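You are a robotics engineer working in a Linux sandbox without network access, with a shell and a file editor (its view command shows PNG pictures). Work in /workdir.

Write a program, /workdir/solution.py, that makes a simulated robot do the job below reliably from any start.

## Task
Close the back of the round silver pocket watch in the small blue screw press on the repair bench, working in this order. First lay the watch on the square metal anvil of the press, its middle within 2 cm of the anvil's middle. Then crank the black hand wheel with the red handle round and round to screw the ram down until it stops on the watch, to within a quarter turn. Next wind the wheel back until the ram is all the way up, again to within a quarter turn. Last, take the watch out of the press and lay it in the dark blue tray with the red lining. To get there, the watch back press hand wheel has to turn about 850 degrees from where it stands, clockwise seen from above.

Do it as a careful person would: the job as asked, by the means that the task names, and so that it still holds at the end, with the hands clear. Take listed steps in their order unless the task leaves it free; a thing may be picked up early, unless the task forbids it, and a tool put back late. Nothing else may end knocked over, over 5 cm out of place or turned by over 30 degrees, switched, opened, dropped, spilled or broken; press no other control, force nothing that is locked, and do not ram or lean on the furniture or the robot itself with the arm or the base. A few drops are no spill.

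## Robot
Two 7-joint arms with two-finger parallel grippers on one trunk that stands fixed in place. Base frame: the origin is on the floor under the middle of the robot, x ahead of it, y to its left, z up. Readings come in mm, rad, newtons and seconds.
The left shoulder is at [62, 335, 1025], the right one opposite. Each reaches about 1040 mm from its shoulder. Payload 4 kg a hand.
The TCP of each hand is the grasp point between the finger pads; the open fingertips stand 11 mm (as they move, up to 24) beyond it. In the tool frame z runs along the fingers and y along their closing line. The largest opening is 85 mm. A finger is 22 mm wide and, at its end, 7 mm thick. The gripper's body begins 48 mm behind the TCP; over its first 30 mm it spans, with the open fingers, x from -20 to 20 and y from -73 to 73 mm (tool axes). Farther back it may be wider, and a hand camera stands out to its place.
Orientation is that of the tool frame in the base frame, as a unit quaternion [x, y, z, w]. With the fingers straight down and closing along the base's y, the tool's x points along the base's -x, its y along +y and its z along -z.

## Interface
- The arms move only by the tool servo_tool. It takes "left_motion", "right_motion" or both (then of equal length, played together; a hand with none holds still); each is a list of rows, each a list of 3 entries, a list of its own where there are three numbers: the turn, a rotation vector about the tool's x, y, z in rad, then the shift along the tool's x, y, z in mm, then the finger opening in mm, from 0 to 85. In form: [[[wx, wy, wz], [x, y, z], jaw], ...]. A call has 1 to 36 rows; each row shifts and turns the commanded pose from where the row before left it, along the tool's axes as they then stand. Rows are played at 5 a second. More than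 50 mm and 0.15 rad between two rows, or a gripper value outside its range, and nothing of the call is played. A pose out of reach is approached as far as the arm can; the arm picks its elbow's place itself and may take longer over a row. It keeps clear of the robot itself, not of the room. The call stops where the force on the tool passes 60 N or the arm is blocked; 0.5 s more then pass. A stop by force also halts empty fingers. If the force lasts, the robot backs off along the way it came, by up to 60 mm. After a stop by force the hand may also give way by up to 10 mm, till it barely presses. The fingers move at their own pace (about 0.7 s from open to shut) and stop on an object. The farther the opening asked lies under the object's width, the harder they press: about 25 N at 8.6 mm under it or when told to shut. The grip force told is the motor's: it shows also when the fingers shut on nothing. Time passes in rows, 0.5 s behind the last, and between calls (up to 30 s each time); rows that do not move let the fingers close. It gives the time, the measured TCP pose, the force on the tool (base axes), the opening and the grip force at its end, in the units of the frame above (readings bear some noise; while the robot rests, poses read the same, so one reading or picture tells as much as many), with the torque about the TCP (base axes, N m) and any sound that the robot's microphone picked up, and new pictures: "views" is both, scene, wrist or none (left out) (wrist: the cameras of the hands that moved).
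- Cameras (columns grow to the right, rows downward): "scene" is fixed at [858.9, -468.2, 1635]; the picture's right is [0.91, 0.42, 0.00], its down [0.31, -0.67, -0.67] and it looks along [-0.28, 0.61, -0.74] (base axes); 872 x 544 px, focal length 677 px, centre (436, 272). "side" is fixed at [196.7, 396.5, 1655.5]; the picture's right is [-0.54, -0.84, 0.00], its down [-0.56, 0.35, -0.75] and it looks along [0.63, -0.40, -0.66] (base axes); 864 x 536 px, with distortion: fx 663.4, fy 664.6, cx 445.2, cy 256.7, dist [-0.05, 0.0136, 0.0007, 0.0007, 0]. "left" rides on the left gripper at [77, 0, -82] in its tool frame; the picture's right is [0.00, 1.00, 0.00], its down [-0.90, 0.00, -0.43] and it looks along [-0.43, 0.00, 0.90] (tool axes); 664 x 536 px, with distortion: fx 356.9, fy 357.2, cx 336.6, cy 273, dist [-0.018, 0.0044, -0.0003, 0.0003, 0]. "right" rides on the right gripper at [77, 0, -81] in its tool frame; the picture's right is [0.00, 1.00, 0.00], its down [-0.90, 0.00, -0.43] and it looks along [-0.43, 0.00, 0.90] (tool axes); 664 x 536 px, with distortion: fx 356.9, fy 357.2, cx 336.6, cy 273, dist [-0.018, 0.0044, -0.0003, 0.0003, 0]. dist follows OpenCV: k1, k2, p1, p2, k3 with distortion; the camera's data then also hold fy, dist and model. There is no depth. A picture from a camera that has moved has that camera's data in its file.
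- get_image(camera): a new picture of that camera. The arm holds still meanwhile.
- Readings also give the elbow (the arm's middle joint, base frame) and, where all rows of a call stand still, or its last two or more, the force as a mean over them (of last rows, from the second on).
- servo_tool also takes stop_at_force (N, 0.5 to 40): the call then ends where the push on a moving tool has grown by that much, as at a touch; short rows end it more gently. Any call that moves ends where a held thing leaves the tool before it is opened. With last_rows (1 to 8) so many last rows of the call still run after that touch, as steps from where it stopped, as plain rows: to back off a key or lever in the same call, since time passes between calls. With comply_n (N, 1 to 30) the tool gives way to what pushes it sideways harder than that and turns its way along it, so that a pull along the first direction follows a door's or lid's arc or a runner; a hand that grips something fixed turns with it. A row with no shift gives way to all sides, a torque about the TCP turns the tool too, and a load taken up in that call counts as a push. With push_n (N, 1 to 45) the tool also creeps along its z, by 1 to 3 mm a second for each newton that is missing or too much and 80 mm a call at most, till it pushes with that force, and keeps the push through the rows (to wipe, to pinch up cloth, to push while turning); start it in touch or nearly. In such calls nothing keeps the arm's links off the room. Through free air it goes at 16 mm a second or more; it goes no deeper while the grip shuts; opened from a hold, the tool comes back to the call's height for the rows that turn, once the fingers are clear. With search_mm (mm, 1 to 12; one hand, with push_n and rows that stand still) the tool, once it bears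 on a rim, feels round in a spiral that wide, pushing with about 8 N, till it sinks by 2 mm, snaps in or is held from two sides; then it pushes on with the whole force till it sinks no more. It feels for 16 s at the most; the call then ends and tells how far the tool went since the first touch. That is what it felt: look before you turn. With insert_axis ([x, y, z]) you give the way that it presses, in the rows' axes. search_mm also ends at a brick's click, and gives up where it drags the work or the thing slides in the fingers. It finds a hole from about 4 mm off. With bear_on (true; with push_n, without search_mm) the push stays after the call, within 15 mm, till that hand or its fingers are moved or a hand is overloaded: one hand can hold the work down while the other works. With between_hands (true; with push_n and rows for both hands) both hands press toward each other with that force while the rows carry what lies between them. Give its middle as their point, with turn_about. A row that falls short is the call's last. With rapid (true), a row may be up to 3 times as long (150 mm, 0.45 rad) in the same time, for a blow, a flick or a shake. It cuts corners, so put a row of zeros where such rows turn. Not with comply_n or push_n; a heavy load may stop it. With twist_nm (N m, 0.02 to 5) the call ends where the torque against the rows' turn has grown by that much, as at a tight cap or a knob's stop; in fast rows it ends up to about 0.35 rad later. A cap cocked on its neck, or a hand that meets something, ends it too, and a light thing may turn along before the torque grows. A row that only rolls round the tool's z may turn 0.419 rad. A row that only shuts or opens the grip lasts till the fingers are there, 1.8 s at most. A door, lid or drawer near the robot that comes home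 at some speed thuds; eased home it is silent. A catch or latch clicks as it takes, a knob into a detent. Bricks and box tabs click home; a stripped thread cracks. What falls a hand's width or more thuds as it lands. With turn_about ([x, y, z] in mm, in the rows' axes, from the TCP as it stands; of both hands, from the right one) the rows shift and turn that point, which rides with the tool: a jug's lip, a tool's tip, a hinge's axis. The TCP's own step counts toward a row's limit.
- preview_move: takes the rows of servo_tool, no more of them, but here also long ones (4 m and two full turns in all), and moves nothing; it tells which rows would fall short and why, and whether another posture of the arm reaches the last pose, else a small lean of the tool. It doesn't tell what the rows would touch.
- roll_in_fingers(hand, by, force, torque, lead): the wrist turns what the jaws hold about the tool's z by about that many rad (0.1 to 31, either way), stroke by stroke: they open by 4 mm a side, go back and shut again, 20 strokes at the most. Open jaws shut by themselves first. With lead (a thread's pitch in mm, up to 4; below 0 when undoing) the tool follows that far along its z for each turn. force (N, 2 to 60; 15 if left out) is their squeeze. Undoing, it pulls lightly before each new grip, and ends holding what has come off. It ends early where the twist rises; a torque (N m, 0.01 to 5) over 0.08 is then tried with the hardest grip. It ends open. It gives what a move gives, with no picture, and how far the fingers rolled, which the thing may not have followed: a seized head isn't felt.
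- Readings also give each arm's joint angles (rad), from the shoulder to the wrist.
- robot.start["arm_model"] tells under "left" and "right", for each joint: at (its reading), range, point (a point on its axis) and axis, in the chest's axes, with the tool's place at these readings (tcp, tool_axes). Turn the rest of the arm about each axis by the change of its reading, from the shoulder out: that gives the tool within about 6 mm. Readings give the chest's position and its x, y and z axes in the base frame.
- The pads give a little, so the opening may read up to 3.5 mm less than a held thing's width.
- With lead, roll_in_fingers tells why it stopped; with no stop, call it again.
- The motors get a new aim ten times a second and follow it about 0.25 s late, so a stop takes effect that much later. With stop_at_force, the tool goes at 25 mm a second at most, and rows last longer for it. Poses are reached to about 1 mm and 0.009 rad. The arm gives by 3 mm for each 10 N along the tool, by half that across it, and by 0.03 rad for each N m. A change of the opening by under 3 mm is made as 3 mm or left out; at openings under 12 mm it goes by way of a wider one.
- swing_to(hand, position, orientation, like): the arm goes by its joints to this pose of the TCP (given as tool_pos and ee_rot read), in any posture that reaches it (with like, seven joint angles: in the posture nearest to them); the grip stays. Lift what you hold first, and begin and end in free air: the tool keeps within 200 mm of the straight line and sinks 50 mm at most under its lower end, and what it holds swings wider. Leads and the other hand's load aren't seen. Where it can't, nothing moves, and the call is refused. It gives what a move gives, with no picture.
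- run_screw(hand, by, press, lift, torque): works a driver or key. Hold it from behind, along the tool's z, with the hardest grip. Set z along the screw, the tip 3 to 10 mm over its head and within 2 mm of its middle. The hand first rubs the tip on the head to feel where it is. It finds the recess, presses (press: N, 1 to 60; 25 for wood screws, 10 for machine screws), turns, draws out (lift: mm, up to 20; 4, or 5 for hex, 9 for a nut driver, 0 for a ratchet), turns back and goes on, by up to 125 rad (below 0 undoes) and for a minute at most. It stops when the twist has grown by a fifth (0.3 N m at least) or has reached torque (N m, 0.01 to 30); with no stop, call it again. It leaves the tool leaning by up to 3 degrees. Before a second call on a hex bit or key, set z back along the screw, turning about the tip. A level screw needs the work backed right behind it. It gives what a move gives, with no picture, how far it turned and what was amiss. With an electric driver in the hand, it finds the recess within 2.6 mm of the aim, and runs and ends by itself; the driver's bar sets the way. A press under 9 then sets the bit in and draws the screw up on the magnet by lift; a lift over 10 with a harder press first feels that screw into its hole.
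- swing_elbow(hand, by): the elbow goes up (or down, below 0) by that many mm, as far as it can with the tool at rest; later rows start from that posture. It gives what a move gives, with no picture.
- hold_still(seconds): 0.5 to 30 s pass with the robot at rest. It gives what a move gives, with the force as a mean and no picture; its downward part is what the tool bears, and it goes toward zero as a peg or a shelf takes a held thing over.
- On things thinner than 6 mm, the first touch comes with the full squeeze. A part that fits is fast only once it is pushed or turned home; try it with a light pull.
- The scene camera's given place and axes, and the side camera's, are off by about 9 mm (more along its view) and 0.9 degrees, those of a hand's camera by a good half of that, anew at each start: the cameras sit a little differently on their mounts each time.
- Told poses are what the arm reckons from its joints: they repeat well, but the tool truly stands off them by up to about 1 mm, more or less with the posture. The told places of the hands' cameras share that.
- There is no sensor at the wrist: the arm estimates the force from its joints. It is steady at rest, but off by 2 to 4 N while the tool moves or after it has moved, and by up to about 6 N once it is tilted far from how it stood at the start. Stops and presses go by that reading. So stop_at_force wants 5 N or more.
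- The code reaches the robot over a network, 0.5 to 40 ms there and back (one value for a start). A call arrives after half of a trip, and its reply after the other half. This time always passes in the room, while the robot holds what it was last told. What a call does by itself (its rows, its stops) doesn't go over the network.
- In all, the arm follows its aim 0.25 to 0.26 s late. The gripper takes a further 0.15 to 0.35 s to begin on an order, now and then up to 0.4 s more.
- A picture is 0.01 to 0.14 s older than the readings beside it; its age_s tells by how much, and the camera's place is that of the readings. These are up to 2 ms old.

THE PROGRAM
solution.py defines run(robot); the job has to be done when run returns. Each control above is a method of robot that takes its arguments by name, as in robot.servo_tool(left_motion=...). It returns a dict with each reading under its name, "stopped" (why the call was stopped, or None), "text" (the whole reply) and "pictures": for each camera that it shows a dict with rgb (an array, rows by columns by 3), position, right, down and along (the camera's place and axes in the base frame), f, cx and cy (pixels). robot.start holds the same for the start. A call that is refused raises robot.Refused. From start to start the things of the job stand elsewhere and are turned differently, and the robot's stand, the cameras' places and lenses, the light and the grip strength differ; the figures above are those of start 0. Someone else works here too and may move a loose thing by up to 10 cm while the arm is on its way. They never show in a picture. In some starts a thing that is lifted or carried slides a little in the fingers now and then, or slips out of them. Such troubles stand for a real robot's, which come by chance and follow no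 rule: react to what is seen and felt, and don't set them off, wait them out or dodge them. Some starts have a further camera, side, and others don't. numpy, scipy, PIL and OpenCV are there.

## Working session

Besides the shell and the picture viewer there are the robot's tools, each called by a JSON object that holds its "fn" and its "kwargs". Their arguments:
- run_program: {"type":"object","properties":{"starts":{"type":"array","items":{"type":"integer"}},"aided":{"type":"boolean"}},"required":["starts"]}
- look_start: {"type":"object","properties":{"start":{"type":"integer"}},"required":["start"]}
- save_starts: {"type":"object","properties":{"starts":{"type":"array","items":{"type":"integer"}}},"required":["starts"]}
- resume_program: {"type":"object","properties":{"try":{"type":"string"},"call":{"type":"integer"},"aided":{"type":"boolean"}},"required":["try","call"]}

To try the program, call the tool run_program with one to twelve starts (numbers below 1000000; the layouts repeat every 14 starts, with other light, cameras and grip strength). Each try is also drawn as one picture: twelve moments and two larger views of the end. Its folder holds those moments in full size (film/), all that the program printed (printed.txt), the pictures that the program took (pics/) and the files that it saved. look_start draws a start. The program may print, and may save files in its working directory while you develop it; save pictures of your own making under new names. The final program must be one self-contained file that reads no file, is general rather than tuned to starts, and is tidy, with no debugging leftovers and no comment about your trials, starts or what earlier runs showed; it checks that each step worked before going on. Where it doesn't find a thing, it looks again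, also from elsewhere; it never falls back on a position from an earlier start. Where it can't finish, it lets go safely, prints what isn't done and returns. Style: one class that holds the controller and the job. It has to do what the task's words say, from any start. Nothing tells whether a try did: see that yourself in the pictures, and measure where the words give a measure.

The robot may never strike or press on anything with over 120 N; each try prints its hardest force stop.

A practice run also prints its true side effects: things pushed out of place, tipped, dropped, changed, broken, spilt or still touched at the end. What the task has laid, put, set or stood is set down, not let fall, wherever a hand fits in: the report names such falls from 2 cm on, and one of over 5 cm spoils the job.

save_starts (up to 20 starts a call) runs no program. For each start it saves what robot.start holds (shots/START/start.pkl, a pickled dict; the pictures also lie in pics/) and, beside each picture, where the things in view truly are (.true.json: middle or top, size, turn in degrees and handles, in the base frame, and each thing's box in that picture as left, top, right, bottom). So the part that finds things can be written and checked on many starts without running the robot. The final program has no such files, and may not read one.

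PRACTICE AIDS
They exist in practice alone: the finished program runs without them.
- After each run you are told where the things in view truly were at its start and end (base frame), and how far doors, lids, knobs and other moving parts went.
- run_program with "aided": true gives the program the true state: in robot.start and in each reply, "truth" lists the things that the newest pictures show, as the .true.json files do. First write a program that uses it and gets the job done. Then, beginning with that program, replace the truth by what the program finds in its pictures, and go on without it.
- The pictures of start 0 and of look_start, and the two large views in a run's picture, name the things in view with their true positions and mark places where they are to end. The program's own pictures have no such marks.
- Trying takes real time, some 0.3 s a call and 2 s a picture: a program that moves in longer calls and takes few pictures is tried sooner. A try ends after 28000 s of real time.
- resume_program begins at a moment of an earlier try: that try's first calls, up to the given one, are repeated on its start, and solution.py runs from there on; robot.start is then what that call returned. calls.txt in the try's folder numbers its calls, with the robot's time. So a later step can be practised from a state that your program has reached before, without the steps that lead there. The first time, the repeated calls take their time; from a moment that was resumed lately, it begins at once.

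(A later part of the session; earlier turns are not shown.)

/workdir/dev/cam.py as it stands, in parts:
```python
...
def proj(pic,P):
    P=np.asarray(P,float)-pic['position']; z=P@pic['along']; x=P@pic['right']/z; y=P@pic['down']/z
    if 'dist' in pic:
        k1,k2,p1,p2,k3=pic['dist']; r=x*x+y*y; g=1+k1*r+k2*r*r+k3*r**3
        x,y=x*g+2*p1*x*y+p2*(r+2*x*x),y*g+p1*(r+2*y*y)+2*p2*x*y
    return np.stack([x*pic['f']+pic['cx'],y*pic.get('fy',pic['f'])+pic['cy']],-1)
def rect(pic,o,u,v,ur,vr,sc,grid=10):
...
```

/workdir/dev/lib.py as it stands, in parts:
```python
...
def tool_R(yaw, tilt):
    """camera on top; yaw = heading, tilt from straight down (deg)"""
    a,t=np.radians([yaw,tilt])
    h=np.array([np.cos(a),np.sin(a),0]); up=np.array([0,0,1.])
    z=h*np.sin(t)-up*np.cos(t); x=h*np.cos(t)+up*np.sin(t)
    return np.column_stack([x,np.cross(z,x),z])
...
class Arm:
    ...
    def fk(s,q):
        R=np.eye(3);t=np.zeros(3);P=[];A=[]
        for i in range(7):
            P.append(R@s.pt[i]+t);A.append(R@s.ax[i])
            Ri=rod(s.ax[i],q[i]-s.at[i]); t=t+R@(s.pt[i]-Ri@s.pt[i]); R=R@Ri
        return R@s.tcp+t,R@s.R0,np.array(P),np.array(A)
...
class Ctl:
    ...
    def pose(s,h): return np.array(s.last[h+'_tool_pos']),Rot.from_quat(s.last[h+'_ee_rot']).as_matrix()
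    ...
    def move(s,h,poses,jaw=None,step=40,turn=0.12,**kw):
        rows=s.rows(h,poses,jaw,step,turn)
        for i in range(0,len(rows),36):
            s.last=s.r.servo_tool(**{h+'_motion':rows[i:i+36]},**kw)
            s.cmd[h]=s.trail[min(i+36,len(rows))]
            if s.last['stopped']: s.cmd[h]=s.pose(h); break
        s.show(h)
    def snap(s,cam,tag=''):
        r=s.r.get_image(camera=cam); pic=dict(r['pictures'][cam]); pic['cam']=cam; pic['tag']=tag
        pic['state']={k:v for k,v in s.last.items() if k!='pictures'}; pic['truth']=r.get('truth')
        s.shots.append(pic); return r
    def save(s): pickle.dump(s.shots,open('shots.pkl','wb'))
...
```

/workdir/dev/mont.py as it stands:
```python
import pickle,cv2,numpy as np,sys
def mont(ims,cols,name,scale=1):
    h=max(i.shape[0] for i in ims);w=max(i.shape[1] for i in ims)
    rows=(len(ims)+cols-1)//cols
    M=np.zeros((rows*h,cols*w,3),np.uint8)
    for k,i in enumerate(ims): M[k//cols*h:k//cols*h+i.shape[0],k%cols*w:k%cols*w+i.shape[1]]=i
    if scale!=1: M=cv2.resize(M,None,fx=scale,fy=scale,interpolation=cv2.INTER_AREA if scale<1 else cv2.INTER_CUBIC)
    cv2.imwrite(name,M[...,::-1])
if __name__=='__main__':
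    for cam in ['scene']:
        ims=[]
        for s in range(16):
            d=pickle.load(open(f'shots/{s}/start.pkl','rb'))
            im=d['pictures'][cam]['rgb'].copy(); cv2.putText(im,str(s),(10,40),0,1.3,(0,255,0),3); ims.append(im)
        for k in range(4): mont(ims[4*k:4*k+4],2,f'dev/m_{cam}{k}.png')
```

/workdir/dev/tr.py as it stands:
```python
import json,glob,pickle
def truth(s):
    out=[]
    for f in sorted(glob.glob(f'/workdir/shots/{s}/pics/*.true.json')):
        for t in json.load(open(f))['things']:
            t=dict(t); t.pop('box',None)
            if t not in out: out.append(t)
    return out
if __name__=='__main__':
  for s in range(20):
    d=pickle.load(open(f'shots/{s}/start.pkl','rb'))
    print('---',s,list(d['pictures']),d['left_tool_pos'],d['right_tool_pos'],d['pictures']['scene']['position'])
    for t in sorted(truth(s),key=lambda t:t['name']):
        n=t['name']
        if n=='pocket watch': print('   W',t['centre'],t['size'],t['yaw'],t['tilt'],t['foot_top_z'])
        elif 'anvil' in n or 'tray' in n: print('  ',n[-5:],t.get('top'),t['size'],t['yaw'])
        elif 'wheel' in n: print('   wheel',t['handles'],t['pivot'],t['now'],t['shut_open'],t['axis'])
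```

```bash
cd /workdir/dev; python3 -c "
from cam import *
S=pickle.load(open('../runs/004_start0/shots.pkl','rb'))
R=tool_R(6,68)
for s in S:
    l=s['state']; print(Rot.from_matrix(R.T@Rot.from_quat(l['left_ee_rot']).as_matrix()).as_rotvec().round(3),l['left_joint angles'])
mont([s['rgb'][150:,130:550] for s in S],3,'a.png')
"
```

```text
[-0.003  0.001 -0.001] [0.625, 0.703, 0.421, 1.408, -1.548, -0.25, 1.136]
[ 0.005 -0.005 -0.   ] [0.644, 0.709, 0.375, 1.382, -1.66, -0.319, 1.248]
[-0.002 -0.004  0.002] [0.71, 0.675, 0.389, 1.452, -1.595, -0.353, 1.161]
[-0.016 -0.005  0.002] [0.757, 0.616, 0.407, 1.569, -1.447, -0.361, 1.004]
[-0.043 -0.009  0.013] [0.742, 0.557, 0.387, 1.669, -1.255, -0.354, 0.846]
[-0.029 -0.017  0.008] [0.724, 0.532, 0.389, 1.705, -1.23, -0.353, 0.829]
```

View /workdir/dev/a.png

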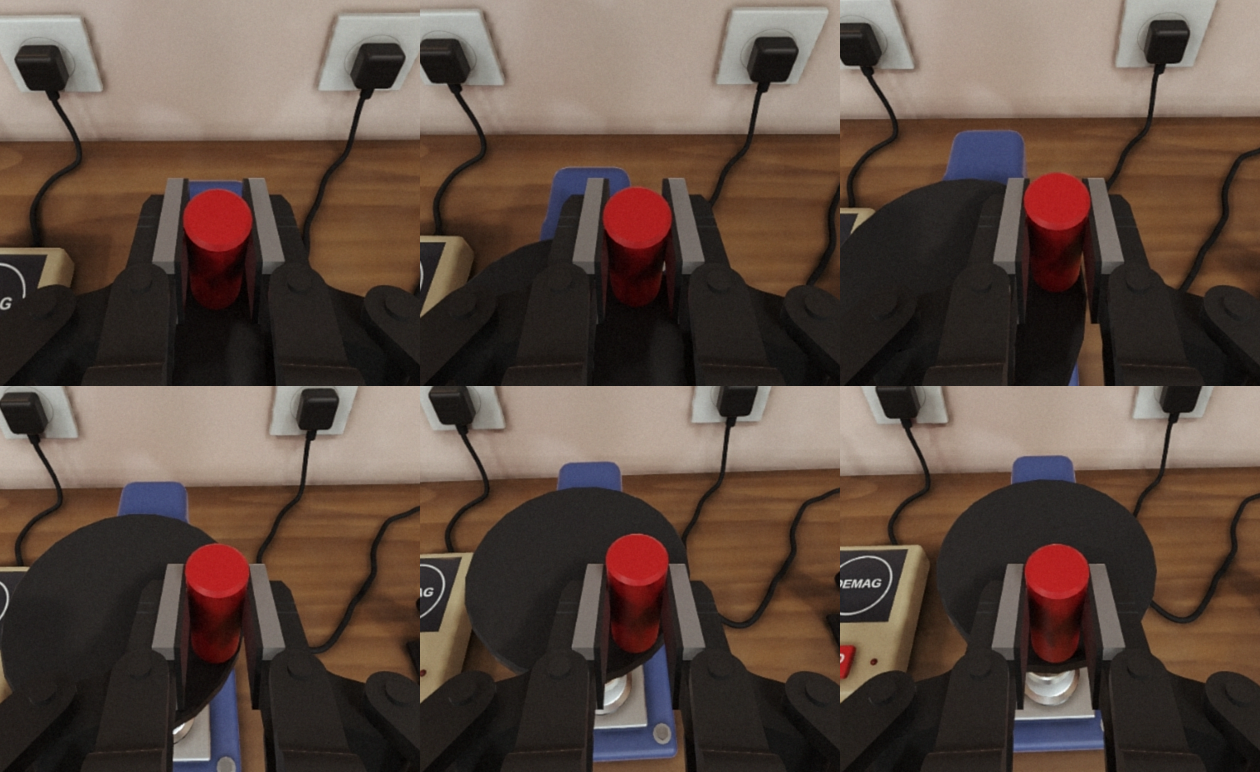

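```bash
cd /workdir; cat > dev/e3.py <<'E'
def run(robot):
    c=Ctl(robot); h='left'; up=np.array([0,0,1.]); c.show=lambda h:None
    A=np.array([811,152,881.]); yaw=6
    R=tool_R(yaw,68); C=A+up*196; off=R@np.array([0,0,4.])
    f=np.array([np.cos(np.radians(yaw)),np.sin(np.radians(yaw)),0]); r_=np.cross(f,up)
    hp=lambda a:C+51*np.cos(np.radians(a))*f+40*np.sin(np.radians(a))*r_-off
    def log(a,pic=True):
        l=c.last; e=(c.pose(h)[0]-hp(a)).round(1); s=''
        if pic:
            r=c.snap(h); t=[t for t in r['truth'] if 'wheel' in t['name']][0]; s=(round(t['now']-180,1),(np.array(t['handles'][0])-c.pose(h)[0]-off)[:2].round())
        print(a,e[:2],'F',l[h+'_contact_force'],l[h+'_finger_gap'],l[h+'_grasp_force'],*s,(l['stopped'] or '')[:20],l.get('sound',''))
    try:
        c.move(h,[(hp(0),R)],jaw=50,step=10); log(0,False); c.move(h,[c.cmd[h]]*4,jaw=22); log(0)
        c.move(h,[(hp(k*7.5),R) for k in range(1,3)],stop_at_force=20); log(15)
        c.move(h,[(hp(k*7.5),R) for k in range(3,5)],stop_at_force=20); log(30)
        c.move(h,[c.cmd[h]]*4,jaw=15); log(30)
        a=30
        for sg in (1,-1):
          while -230<a<900:
            n=4 if 780<=a and sg>0 else 8
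            c.move(h,[(hp(a+sg*k*7.5),R) for k in range(1,n+1)],stop_at_force=20); a+=7.5*n*sg
            log(a,a%90==0 or c.last['stopped'] or a>800)
            if c.last['stopped']: print([k for k in c.last if 'left' not in k and 'right' not in k]); break
          if sg>0: a=855
    finally: c.save()
E
cat dev/lib.py dev/e3.py > solution.py
```

```text
(no output)
```

{"fn": "resume_program", "kwargs": {"try": "runs/003_start0", "call": 23, "aided": true}}

```text
start 0: the program ran to its end; ended at 131 s after 52 calls; force stops 0; side effects: watch press wheel is still touched; picture: runs/005_start0/film.png
truly, at the start (base frame, mm): pocket watch middle [684.0, 193.0, 860.0], turned -84.0 degrees; watch press anvil top [811.0, 152.0, 881.0], turned -84.0 degrees; watch back press hand wheel middle [816.0, 153.0, 1044.0], turned to 180.0 degrees (shut 0.0, open 1300.0); finished repairs tray top [722.0, -43.0, 857.0], turned 100.0 degrees; torch cell middle [537.0, 354.0, 878.0], turned -84.0 degrees; gift plaque middle [627.0, -69.0, 857.0], turned -84.0 degrees; pocket watch middle [604.0, 241.0, 860.0], turned -79.0 degrees; pocket watch middle [615.0, 141.0, 860.0], turned -79.0 degrees; torch cell middle [532.0, 404.0, 878.0], turned -84.0 degrees; gift plaque middle [639.0, -178.0, 857.0], turned -84.0 degrees
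truly, at the end (base frame, mm): pocket watch middle [807.0, 151.0, 888.0], turned -69.0 degrees; watch press anvil top [811.0, 152.0, 881.0], turned -84.0 degrees; watch back press hand wheel middle [805.0, 152.0, 1044.0], turned to 0.0 degrees (shut 0.0, open 1300.0); finished repairs tray top [722.0, -43.0, 857.0], turned 100.0 degrees; watch back press ram middle [811.0, 152.0, 954.0], slid to 0.0 (shut 0.0, open 36.0); demagnetiser key middle [797.0, 322.0, 897.0], slid to -0.0 (shut 0.0, open 2.0); engraving pen switch middle [857.0, -90.0, 1023.0], slid to -0.0 (shut 0.0, open 2.0); pocket watch middle [615.0, 141.0, 860.0], turned -79.0 degrees; demagnetiser middle [842.0, 327.0, 874.0], turned -84.0 degrees; engraving pen middle [857.0, -92.0, 941.0], turned -84.0 degrees; pocket watch middle [604.0, 241.0, 860.0], turned -79.0 degrees; finished repairs tray middle [722.0, -43.0, 863.0], turned 100.0 degrees; cell tester probe arm middle [726.0, 425.0, 985.0], turned to 95.0 degrees (shut -2.0, open 95.0); watch box middle [968.0, 178.0, 1318.0], turned -85.0 degrees; watch box middle [981.0, 72.0, 1318.0], turned -84.0 degrees; gift plaque middle [627.0, -69.0, 857.0], turned -84.0 degrees
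truly, parts that move: watch back press hand wheel turns from 0 (shut) to 1300 (open) degrees: 180 at the start, 0 to 1055.2 on the way, 0 at the end; watch back press ram slides from 0 (shut) to 36 (open) mm: 5 at the start, 0 to 29.3 on the way, 0 at the end; demagnetiser key slides from 0 (shut) to 2 (open) mm: -0 at the start, -0 to -0 on the way, -0 at the end; engraving pen switch slides from 0 (shut) to 2 (open) mm: -0 at the start, -0 to -0 on the way, -0 at the end; cell tester probe arm turns from -2 (shut) to 95 (open) degrees: 95 at the start, 95 to 95 on the way, 95 at the end; watch box lid turns from 0 (shut) to 105 (open) degrees: -0 at the start, -0 to -0 on the way, -0 at the end; watch box lid turns from 0 (shut) to 105 (open) degrees: -0 at the start, -0 to -0 on the way, -0 at the end; watch box lid turns from 0 (shut) to 105 (open) degrees: -0 at the start, -0 to -0 on the way, -0 at the end
0 [0.1 0.2] F [2.7, 0.7, 2.6] 49.9 0.0  
0 [-0.4 -1. ] F [3.1, 0.5, 3.3] 22.1 0.1 0.0 [-11.   1.]  
15 [ 0.  -0.4] F [3.3, 2.4, 3.7] 22.3 0.6 12.7 [-11.   2.]  
30 [-0.3  0.3] F [2.9, 2.5, 3.8] 22.1 0.0 27.8 [-9.  1.]  
30 [-0.   0.4] F [3.4, 2.3, 3.5] 17.3 17.7 30.4 [-10.  -1.]  
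90.0 [2.3 0.7] F [7.4, 2.6, 3.4] 17.5 17.7 91.2 [-3.  0.]  
150.0 [4.4 1.2] F [11.9, 1.3, 2.2] 17.5 22.0  
210.0 [-2.6 -8. ] F [-2.2, -3.2, 2.8] 17.3 21.3  
270.0 [-1.7  0.1] F [-2.6, 2.6, 2.5] 17.5 20.4 265.2 [-2.  0.]  
330.0 [-0.6  1.1] F [0.1, 4.7, 3.1] 17.3 19.5  
390.0 [3.6 4.7] F [10.5, 5.6, 0.9] 17.3 21.7  
450.0 [2.6 0.7] F [7.6, 2.1, 1.7] 17.5 21.3 450.9 [-4.  0.]  
510.0 [4.2 1.5] F [11.9, 3.3, 0.4] 17.5 22.4  
570.0 [-2.6 -8.4] F [0.0, -3.7, 3.1] 17.3 20.7  
630.0 [-2.2  0.1] F [-2.4, 3.8, 2.6] 17.5 21.2 624.6 [-2.  0.]  
690.0 [0.5 0.8] F [3.3, 3.9, 5.1] 17.3 21.4  
750.0 [2.8 3.4] F [7.3, 6.2, 3.8] 17.3 21.1  
810.0 [2.4 0.7] F [8.9, 3.4, 4.9] 17.5 21.8 811.7 [-4.  0.]  
840.0 [3.1 1.4] F [11.6, 3.9, 2.5] 17.5 22.1 842.9 [1. 1.]  
870.0 [4.1 1. ] F [12.0, 4.2, 1.0] 17.5 20.5 870.3 [5. 1.]  
900.0 [  9.8 -15.6] F [4.3, 0.6, 0.1] 17.5 20.4 875.2 [6. 1.] stopped in row 4 (le 
['stopped', 'text', 'time', 'chest position', 'chest axes', 'truth', 'pictures']
795.0 [-1.9 -0.5] F [0.0, 0.4, 4.8] 17.3 19.4  
735.0 [ 0.1 -3.6] F [5.9, -3.0, 4.9] 16.8 19.0  
675.0 [ 0.5 -0.3] F [7.0, -1.0, 3.9] 16.8 20.5  
615.0 [1.1 0.6] F [7.7, 0.8, 4.1] 17.3 21.0  
555.0 [1.3 0.6] F [7.3, 1.7, 4.3] 17.3 19.5  
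495.0 [-0.3  2.7] F [2.6, 3.8, 2.5] 17.5 19.7  
435.0 [-1.5 -0.2] F [0.2, 0.3, 3.4] 17.3 19.4  
375.0 [-0.8 -2.5] F [2.5, -1.1, 3.2] 16.8 19.0  
315.0 [ 0.2 -0.6] F [4.7, -1.4, 4.2] 16.8 19.5  
255.0 [1.8 0.4] F [11.4, -1.1, 2.3] 17.3 20.8  
195.0 [2.6 1.4] F [10.5, 0.6, 2.7] 17.3 20.2  
135.0 [-1.2  4.4] F [-0.7, 4.4, 3.6] 17.5 21.2  
75.0 [-1.2 -0.5] F [0.2, -1.2, 1.2] 17.3 20.7  
15.0 [-0.7 -3.8] F [3.6, -3.7, 3.2] 17.3 22.6  
-45.0 [ 0.8 -0.6] F [6.2, -1.0, 0.8] 16.8 22.0  
-105.0 [1.9 0.7] F [7.9, -1.2, 2.9] 17.3 22.4  
-165.0 [3.7 6.2] F [11.1, 3.7, 1.4] 17.5 24.6  
-225.0 [-15.9  26.7] F [1.6, 1.6, 3.5] 17.5 24.2 -180.0 [9. 1.] stopped in row 7 (le 
['stopped', 'text', 'time', 'chest position', 'chest axes', 'truth', 'pictures']
```

```bash
cd /workdir/dev; cat > t_ik.py <<'E'
from cam import *
d=pickle.load(open('../shots/0/start.pkl','rb')); a=Arm(d,'left')
def sim(q,p1,R1,W):
    p,R,_,_=a.fk(q); w=Rot.from_matrix(R.T@R1).as_rotvec(); n=40
    for i in range(1,n+1):
        pt=p+(p1-p)*i/n; Rt=R@Rot.from_rotvec(w*i/n).as_matrix()
        for k in range(2):
            pp,RR,P,A=a.fk(q); e=np.r_[(pt-pp)/300,Rot.from_matrix(Rt@RR.T).as_rotvec()]
            J=np.vstack([np.cross(A,pp-P).T/300,A.T]); q=q+W*(J.T@np.linalg.solve((J*W)@J.T+1e-4*np.eye(6),e))
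    return q
for run,idx in (('002',[0,1,3,5]),('003',[0,1,4,5,6,9,10,11])):
    S=pickle.load(open(f'../runs/{run}_start0/shots.pkl','rb'))
    for i,j in zip(idx,idx[1:]):
        q0=np.array(S[i]['state']['left_joint angles']); q1=np.array(S[j]['state']['left_joint angles']); p,R,_,_=a.fk(q1)
        print(q1,sim(q0,p,R,np.ones(7)).round(2))
S=pickle.load(open('../runs/005_start0/shots.pkl','rb'))
for s in S:
    for l in s['state']['text'].split('\n'):
        if not l.startswith(('left_','right_','chest','time')): print(l)
E
python3 t_ik.py
```

```text
[ 0.782  0.337  0.133  2.016  1.901  0.737 -2.367] [ 0.81  0.34  0.17  2.02  1.9   0.72 -2.37]
[ 0.572  1.051 -0.215  2.168  2.377  1.918 -3.054] [ 0.85  1.03  0.15  2.18  2.25  1.68 -3.28]
[ 0.836  1.192 -0.22   1.124  1.763  1.808 -2.285] [ 0.79  1.21 -0.32  1.12  1.84  1.87 -2.27]
[ 0.192  0.602 -0.072  2.077 -0.182 -0.508  0.152] [ 0.16  0.6  -0.11  2.08 -0.21 -0.51  0.2 ]
[ 0.192  0.602 -0.068  2.072 -0.18  -0.492  0.147] [ 0.19  0.6  -0.07  2.07 -0.18 -0.49  0.15]
[ 0.634  0.778  0.197  1.859 -0.843 -0.623  0.312] [ 0.63  0.78  0.2   1.86 -0.84 -0.62  0.31]
[ 0.562  0.859  0.236  1.649 -0.846 -0.482  0.37 ] [ 0.56  0.86  0.23  1.65 -0.85 -0.48  0.37]
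[ 0.693  0.742  0.197  1.97  -0.855 -0.681  0.271] [ 0.68  0.74  0.18  1.97 -0.86 -0.69  0.28]
[ 0.679  0.616  0.4    1.581 -1.297 -0.321  0.887] [ 0.73  0.63  0.48  1.58 -1.29 -0.28  0.85]
[ 0.623  0.705  0.421  1.407 -1.548 -0.25   1.138] [ 0.62  0.7   0.42  1.41 -1.55 -0.25  1.14]
left joints allow a turn about the tool's z of: [1.745, -5.411]
left joints allow a turn about the tool's z of: [1.745, -5.411]
left joints allow a turn about the tool's z of: [1.745, -5.411]
left joints allow a turn about the tool's z of: [1.745, -5.411]
left joints allow a turn about the tool's z of: [1.92, -5.411]
left joints allow a turn about the tool's z of: [6.283, -5.934]
left joints allow a turn about the tool's z of: [1.92, -5.411]
left joints allow a turn about the tool's z of: [6.283, -4.189]
left joints allow a turn about the tool's z of: [4.887, 0.0]
left joints allow a turn about the tool's z of: [5.061, -3.665]
left joints allow a turn about the tool's z of: [6.283, -4.014]
left joints allow a turn about the tool's z of: [6.283, -4.014]
stopped in row 4 (left hand): the force on the tool changed by as much as was asked; the commanded pose now lies on the row's line, as far along as the tool got
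left joints allow a turn about the tool's z of: [6.283, -4.014]
stopped in row 7 (left hand): the force on the tool changed by as much as was asked; the commanded pose now lies on the row's line, as far along as the tool got
```

{"fn": "save_starts", "kwargs": {"starts": [20,21,22,23,24,25,26,27,28,29,30,31,32,33,34,35,36,37,38,39]}}

```text
shots/20: start.pkl, pics/000_scene.true.json, pics/000_right.true.json, pics/000_left.true.json, pics/000_side.true.json
shots/21: start.pkl, pics/000_scene.true.json, pics/000_right.true.json, pics/000_left.true.json, pics/000_side.true.json
shots/22: start.pkl, pics/000_scene.true.json, pics/000_right.true.json, pics/000_left.true.json, pics/000_side.true.json
shots/23: start.pkl, pics/000_scene.true.json, pics/000_right.true.json, pics/000_left.true.json, pics/000_side.true.json
shots/24: start.pkl, pics/000_scene.true.json, pics/000_right.true.json, pics/000_left.true.json, pics/000_side.true.json
shots/25: start.pkl, pics/000_scene.true.json, pics/000_right.true.json, pics/000_left.true.json, pics/000_side.true.json
shots/26: start.pkl, pics/000_scene.true.json, pics/000_right.true.json, pics/000_left.true.json, pics/000_side.true.json
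shots/27: start.pkl, pics/000_scene.true.json, pics/000_right.true.json, pics/000_left.true.json, pics/000_side.true.json
shots/28: start.pkl, pics/000_scene.true.json, pics/000_right.true.json, pics/000_left.true.json, pics/000_side.true.json
shots/29: start.pkl, pics/000_scene.true.json, pics/000_right.true.json, pics/000_left.true.json, pics/000_side.true.json
shots/30: start.pkl, pics/000_scene.true.json, pics/000_right.true.json, pics/000_left.true.json, pics/000_side.true.json
shots/31: start.pkl, pics/000_scene.true.json, pics/000_right.true.json, pics/000_left.true.json, pics/000_side.true.json
shots/32: start.pkl, pics/000_scene.true.json, pics/000_right.true.json, pics/000_left.true.json, pics/000_side.true.json
shots/33: start.pkl, pics/000_scene.true.json, pics/000_right.true.json, pics/000_left.true.json, pics/000_side.true.json
shots/34: start.pkl, pics/000_scene.true.json, pics/000_right.true.json, pics/000_left.true.json, pics/000_side.true.json
shots/35: start.pkl, pics/000_scene.true.json, pics/000_right.true.json, pics/000_left.true.json, pics/000_side.true.json
shots/36: start.pkl, pics/000_scene.true.json, pics/000_right.true.json, pics/000_left.true.json, pics/000_side.true.json
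shots/37: start.pkl, pics/000_scene.true.json, pics/000_right.true.json, pics/000_left.true.json, pics/000_side.true.json
shots/38: start.pkl, pics/000_scene.true.json, pics/000_right.true.json, pics/000_left.true.json, pics/000_side.true.json
shots/39: start.pkl, pics/000_scene.true.json, pics/000_right.true.json, pics/000_left.true.json, pics/000_side.true.json
```

{"fn": "save_starts", "kwargs": {"starts": [40,41,42,43,44,45,46,47,48,49,50,51,52,53,54,55,56,57,58,59]}}

```text
shots/40: start.pkl, pics/000_scene.true.json, pics/000_right.true.json, pics/000_left.true.json, pics/000_side.true.json
shots/41: start.pkl, pics/000_scene.true.json, pics/000_right.true.json, pics/000_left.true.json, pics/000_side.true.json
shots/42: start.pkl, pics/000_scene.true.json, pics/000_right.true.json, pics/000_left.true.json, pics/000_side.true.json
shots/43: start.pkl, pics/000_scene.true.json, pics/000_right.true.json, pics/000_left.true.json, pics/000_side.true.json
shots/44: start.pkl, pics/000_scene.true.json, pics/000_right.true.json, pics/000_left.true.json, pics/000_side.true.json
shots/45: start.pkl, pics/000_scene.true.json, pics/000_right.true.json, pics/000_left.true.json, pics/000_side.true.json
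shots/46: start.pkl, pics/000_scene.true.json, pics/000_right.true.json, pics/000_left.true.json, pics/000_side.true.json
shots/47: start.pkl, pics/000_scene.true.json, pics/000_right.true.json, pics/000_left.true.json, pics/000_side.true.json
shots/48: start.pkl, pics/000_scene.true.json, pics/000_right.true.json, pics/000_left.true.json, pics/000_side.true.json
shots/49: start.pkl, pics/000_scene.true.json, pics/000_right.true.json, pics/000_left.true.json, pics/000_side.true.json
shots/50: start.pkl, pics/000_scene.true.json, pics/000_right.true.json, pics/000_left.true.json, pics/000_side.true.json
shots/51: start.pkl, pics/000_scene.true.json, pics/000_right.true.json, pics/000_left.true.json, pics/000_side.true.json
shots/52: start.pkl, pics/000_scene.true.json, pics/000_right.true.json, pics/000_left.true.json, pics/000_side.true.json
shots/53: start.pkl, pics/000_scene.true.json, pics/000_right.true.json, pics/000_left.true.json, pics/000_side.true.json
shots/54: start.pkl, pics/000_scene.true.json, pics/000_right.true.json, pics/000_left.true.json, pics/000_side.true.json
shots/55: start.pkl, pics/000_scene.true.json, pics/000_right.true.json, pics/000_left.true.json, pics/000_side.true.json
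shots/56: start.pkl, pics/000_scene.true.json, pics/000_right.true.json, pics/000_left.true.json, pics/000_side.true.json
shots/57: start.pkl, pics/000_scene.true.json, pics/000_right.true.json, pics/000_left.true.json, pics/000_side.true.json
shots/58: start.pkl, pics/000_scene.true.json, pics/000_right.true.json, pics/000_left.true.json, pics/000_side.true.json
shots/59: start.pkl, pics/000_scene.true.json, pics/000_right.true.json, pics/000_left.true.json, pics/000_side.true.json
```

```bash
cd /workdir/dev; cat > st.py <<'E'
from tr import truth
import numpy as np,pickle
def T(s):
    t=truth(s); A=[x for x in t if 'anvil' in x['name']][0]; Y=[x for x in t if 'tray' in x['name'] and 'top' in x][0]
    import json
    W=json.load(open(f'/workdir/shots/{s}/pics/000_scene.true.json'))['things'][0]
    return np.array(A['top']),A['yaw']+90,np.array(W['centre']),W['yaw'],np.array(Y['top']),Y['yaw']
if __name__=='__main__':
  for l in range(14):
    o=[]
    for s in range(l,60,14):
        A,y,W,wy,Y,ty=T(s); d=pickle.load(open(f'../shots/{s}/start.pkl','rb')); o.append((A[:2].astype(int).tolist(),int(y),len(d['pictures'])))
    a=np.radians(y); M=np.array([[np.cos(a),np.sin(a)],[-np.sin(a),np.cos(a)]])
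    print(l,*o,'W',(M@(W-A)[:2]).round(),'T',(M@(Y-A)[:2]).round())
  print({(d['pictures']['left']['f'],d['pictures']['left']['rgb'].shape) for d in (pickle.load(open(f'../shots/{s}/start.pkl','rb')) for s in range(0,60,6))})
E
python3 st.py; python3 -c "
from cam import *
ims=[]
for s in (5,8,11,12,22,26,33,39,47,51,54,58):
    d=pickle.load(open(f'../shots/{s}/start.pkl','rb')); ims.append(d['pictures']['right']['rgb'])
mont(ims,4,'a.png',0.6)"
```

```text
0 ([811, 152], 6, 4) ([921, 64], 6, 4) ([821, 53], 6, 4) ([811, 153], 6, 4) ([921, 64], 6, 4) W [-122.   53.] T [-108. -186.]
1 ([882, 167], -2, 4) ([842, 469], -2, 4) ([842, 469], -2, 4) ([882, 167], -2, 4) ([842, 469], -2, 4) W [-86. -85.] T [ -69. -403.]
2 ([809, -324], -41, 4) ([809, -324], -41, 4) ([809, -324], -41, 4) ([809, -324], -41, 4) ([735, 590], 4, 4) W [-126.   10.] T [ -87. -139.]
3 ([922, -141], -46, 4) ([922, -141], -46, 4) ([922, -141], -46, 4) ([922, -141], -46, 4) ([921, -141], -46, 4) W [-143.  -43.] T [-127. -190.]
4 ([834, 256], -6, 4) ([834, 256], -6, 4) ([834, 256], -6, 4) ([834, 256], -6, 4) W [  -9. -135.] T [ -67. -366.]
5 ([833, 96], 2, 4) ([833, 96], 2, 4) ([833, 96], 2, 4) ([833, 96], 2, 4) W [ -62. -237.] T [-124. -394.]
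6 ([869, 106], 5, 4) ([869, 106], 5, 4) ([869, 106], 5, 4) ([869, 106], 5, 4) W [-94. -65.] T [-116. -206.]
7 ([831, 434], -5, 4) ([831, 434], -5, 4) ([831, 434], -5, 4) ([831, 434], -5, 4) W [-54. -97.] T [-139. -287.]
8 ([933, -268], -52, 4) ([933, -268], -52, 4) ([933, -269], -52, 4) ([933, -268], -52, 4) W [-183.  -50.] T [-136. -244.]
9 ([910, -209], -44, 4) ([910, -209], -44, 4) ([910, -209], -44, 4) ([910, -209], -44, 4) W [-164.    0.] T [-112. -186.]
10 ([848, 147], -1, 4) ([848, 147], -1, 4) ([848, 147], -1, 4) ([848, 147], -1, 4) W [-84. -42.] T [-110. -346.]
11 ([928, -146], -41, 4) ([848, 8], 4, 4) ([848, 8], 4, 4) ([928, -146], -41, 4) W [-131.   99.] T [-109. -173.]
12 ([665, -666], -84, 4) ([941, 0], -39, 4) ([941, 0], -39, 4) ([941, 0], -39, 4) W [-109. -129.] T [ -99. -337.]
13 ([945, -133], -44, 4) ([867, 126], 1, 4) ([867, 126], 1, 4) ([867, 126], 1, 4) W [-134. -196.] T [ -76. -407.]
{(356.9, (536, 664, 3))}
```

View /workdir/dev/a.png

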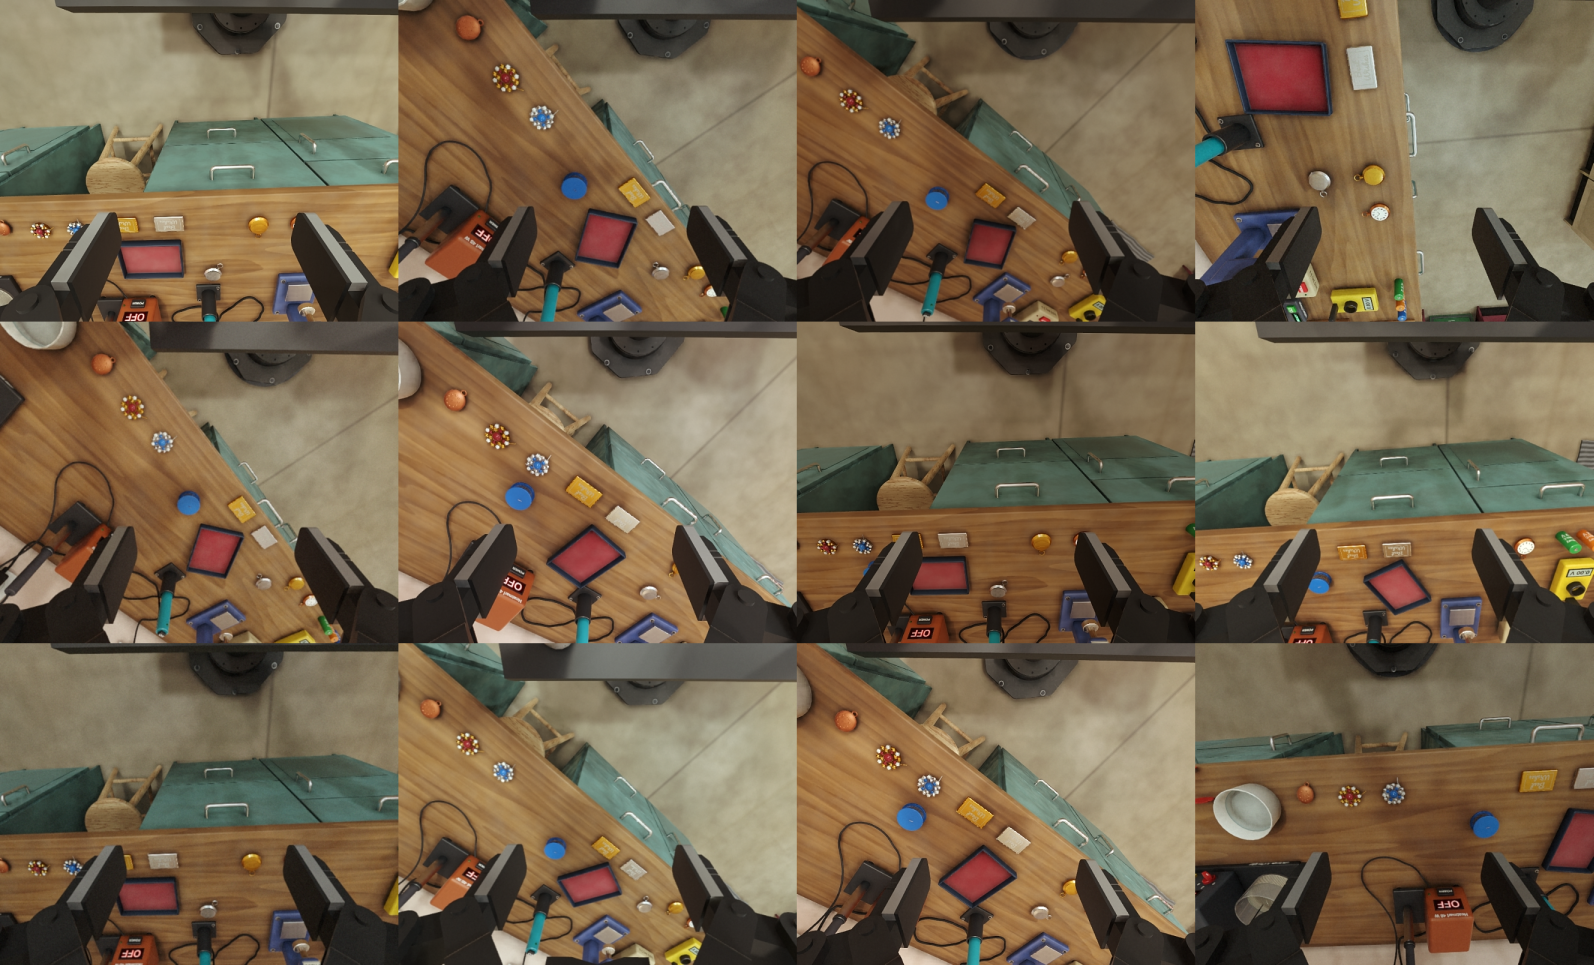

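```bash
cd /workdir/dev; python3 -c "
from cam import *
S=pickle.load(open('../runs/003_start0/shots.pkl','rb')); D={s['tag']:s['rgb'] for s in S}
S2=pickle.load(open('../runs/002_start0/shots.pkl','rb'))
z=lambda im,x,y,r:cv2.resize(im[max(0,y-r):y+r,x-r:x+r],None,fx=200/r,fy=200/r,interpolation=cv2.INTER_CUBIC)
mont([z(D['above'],340,400,100),z(D['near'],340,380,150),z(D['front'],340,350,180),z(D['in'],340,330,200),z(D['out'],340,150,100),z(S2[3]['rgb'],250,476,60)],3,'a.png')"
```

```text
(no output)
```

View /workdir/dev/a.png

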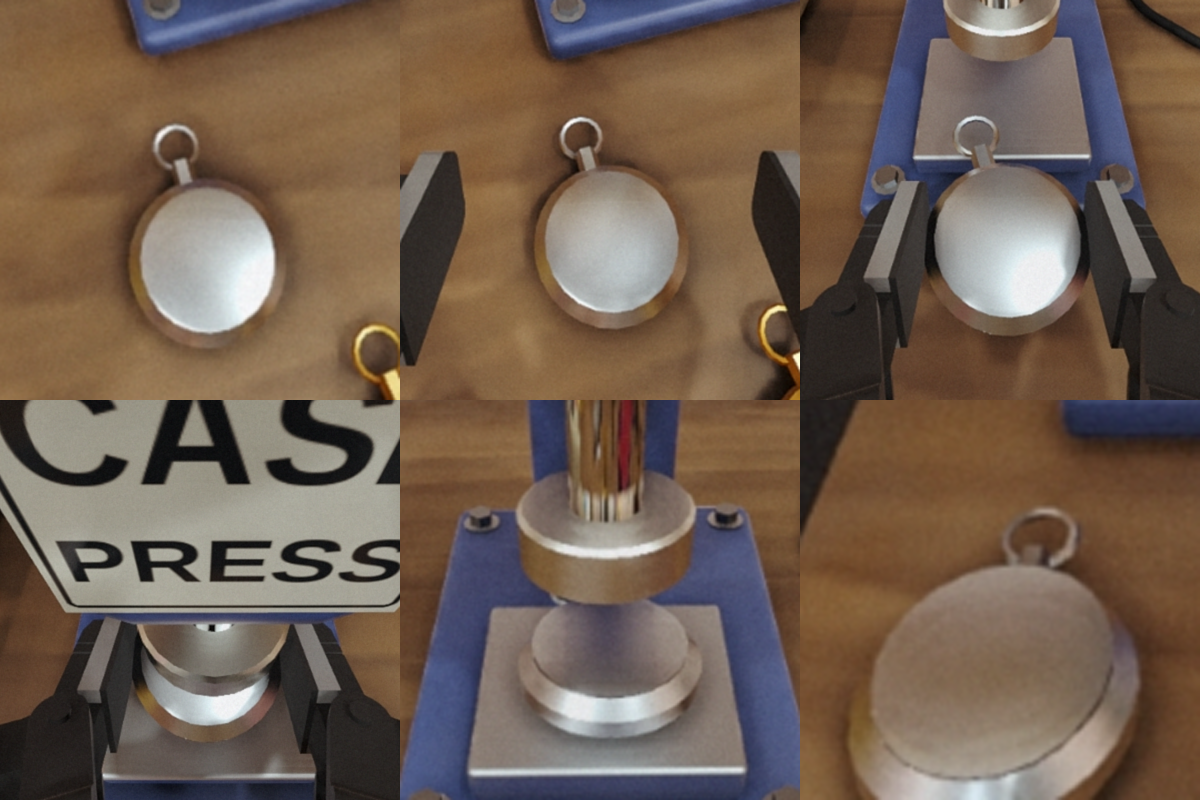

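```bash
cd /workdir/dev; cat > dims.py <<'E'
from cam import *
from scipy.optimize import least_squares
from scipy.ndimage import map_coordinates
S=pickle.load(open('../runs/002_start0/shots.pkl','rb')); V=[S[i] for i in (0,1,3,5,7)]
A=np.array([811,152,881.])
def fix(pic,e):
    R=np.column_stack([pic['right'],pic['down'],pic['along']]); R2=R@Rot.from_rotvec(e[3:]/300).as_matrix()
    return dict(pic,position=pic['position']+R@e[:3],right=R2[:,0],down=R2[:,1],along=R2[:,2])
D=dict(a=29.5,wr=50,w0=154,w1=164,hr=9,ht=220,lx=-23.5,ly=21,l0=85,l1=123,bx=-48,by=47,b1=100,rr=20,r0=36.5,r1=46.5)
def line(a,b,n=12):
    a=np.array(a,float);b=np.array(b,float);t=np.linspace(.15,.85,n)[:,None]; return a+(b-a)*t,np.tile((b-a)/np.linalg.norm(b-a),(n,1))
def arc(c,r,a0,w,n=14):
    a=a0+np.radians(np.linspace(-w,w,n)); return np.array(c)+r*np.c_[np.cos(a),np.sin(a),0*a],np.c_[-np.sin(a),np.cos(a),0*a]
def edges(d,eye):
    az=np.arctan2(eye[1],eye[0]); a=d['a']; E=[line((a,-a,0),(-a,-a,0)),line((a,a,0),(-a,a,0))]
    E+=[arc((0,0,d['w0']),d['wr'],az,70)]
    if eye[2]>175: E+=[arc((0,0,d['w1']),d['wr'],az+np.pi,90,20)]
    E+=[arc((40,0,d['ht']),d['hr'],az+np.pi*(eye[2]>220),40,5)]
    a2=np.arctan2(eye[1],eye[0]-40); n=np.array([-np.sin(a2),np.cos(a2),0])*d['hr']
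    for s in(1,-1): E+=[line([40,0,175]+s*n,[40,0,220]+s*n,8)]
    x,y,z0,z1=d['lx'],d['ly'],d['l0'],d['l1']
    E+=[line((x,y,z0),(x,y,z1)),line((x,-y,z0),(x,-y,z1)),line((x,y,z0),(x,-y,z0)),line((x,y,z1),(x,-y,z1))]
    E+=[arc((0,0,d['r0']),d['rr'],az,70,8)]
    return np.vstack([e[0] for e in E]),np.vstack([e[1] for e in E])
K=[k for k in D if k[0]!='b' and k!='r1']; x=np.zeros(10+len(K))
def model(x,v):
    R=Rot.from_euler('z',np.radians(6)+x[9]/100).as_matrix(); o=A+x[6:9]; d={**D,**{k:D[k]+x[10+i] for i,k in enumerate(K)}}
    P,T=edges(d,R.T@(v['position']-A)); c=fix(v,x[:6]); u=proj(c,P@R.T+o)-.5; t=proj(c,(P+T*.5)@R.T+o)-.5-u; t/=np.linalg.norm(t,axis=1)[:,None]
    return u,t[:,::-1]*[1,-1]
x[0]=-5
for it,reach in enumerate((7,5,4,3,2,2,1.5,1.5)):
    obs=[]
    for v in V:
        u,n=model(x,v); s=np.arange(-reach-1,reach+1.01,.25); q=(u[:,None]+n[:,None]*s[None,:,None]).astype(np.float32)
        lab=cv2.GaussianBlur(cv2.cvtColor(v['rgb'].astype(np.float32)/255,cv2.COLOR_RGB2Lab),(0,0),.7)
        pr=cv2.remap(lab,q[...,0],q[...,1],cv2.INTER_CUBIC); g=np.linalg.norm(pr[:,8:]-pr[:,:-8],axis=2); k=g.argmax(1)
        obs.append((u+n*s[4:-4][k][:,None],n))
    def res(x): return np.r_[np.concatenate([((model(x,v)[0]-o)*n).sum(1) for v,(o,n) in zip(V,obs)]),x[:6]/10,x[6:10]*1,x[10:]*(3 if it<1 else .1)]
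    r=least_squares(res,x,loss='soft_l1',f_scale=.4); x=r.x
print(x[:10].round(2),np.median(abs(r.fun)),{k:round(D[k]+x[10+i],1).item() for i,k in enumerate(K)})
a=np.radians(6)+x[9]/100; f=np.array([np.cos(a),np.sin(a),0]); l=np.array([-f[1],f[0],0]); o=A+x[6:9]; up=np.array([0,0,1.])
S3={s['tag']:s for s in pickle.load(open('../runs/003_start0/shots.pkl','rb'))}
mont([rect(fix(V[1],x[:6]),o-up*12,-l,f,(-70,70),(-70,130),3),rect(fix(V[4],x[:6]),o+l*23,f,up,(-50,120),(-40,170),3),rect(fix(S3['above'],x[:6]),[684,193,865],-l,f,(-40,40),(-40,60),6)],3,'a.png')
E
python3 dims.py
```

```text
[-3.96 -3.44  7.25  0.02 -1.7   0.57  0.06 -0.22 -0.39  0.01] 0.4776830715178241 {'a': 35.0, 'wr': 49.0, 'w0': 155.7, 'w1': 165.6, 'hr': 8.7, 'ht': 216.0, 'lx': -23.8, 'ly': 20.6, 'l0': 93.0, 'l1': 128.1, 'rr': 19.4, 'r0': 48.8}
```

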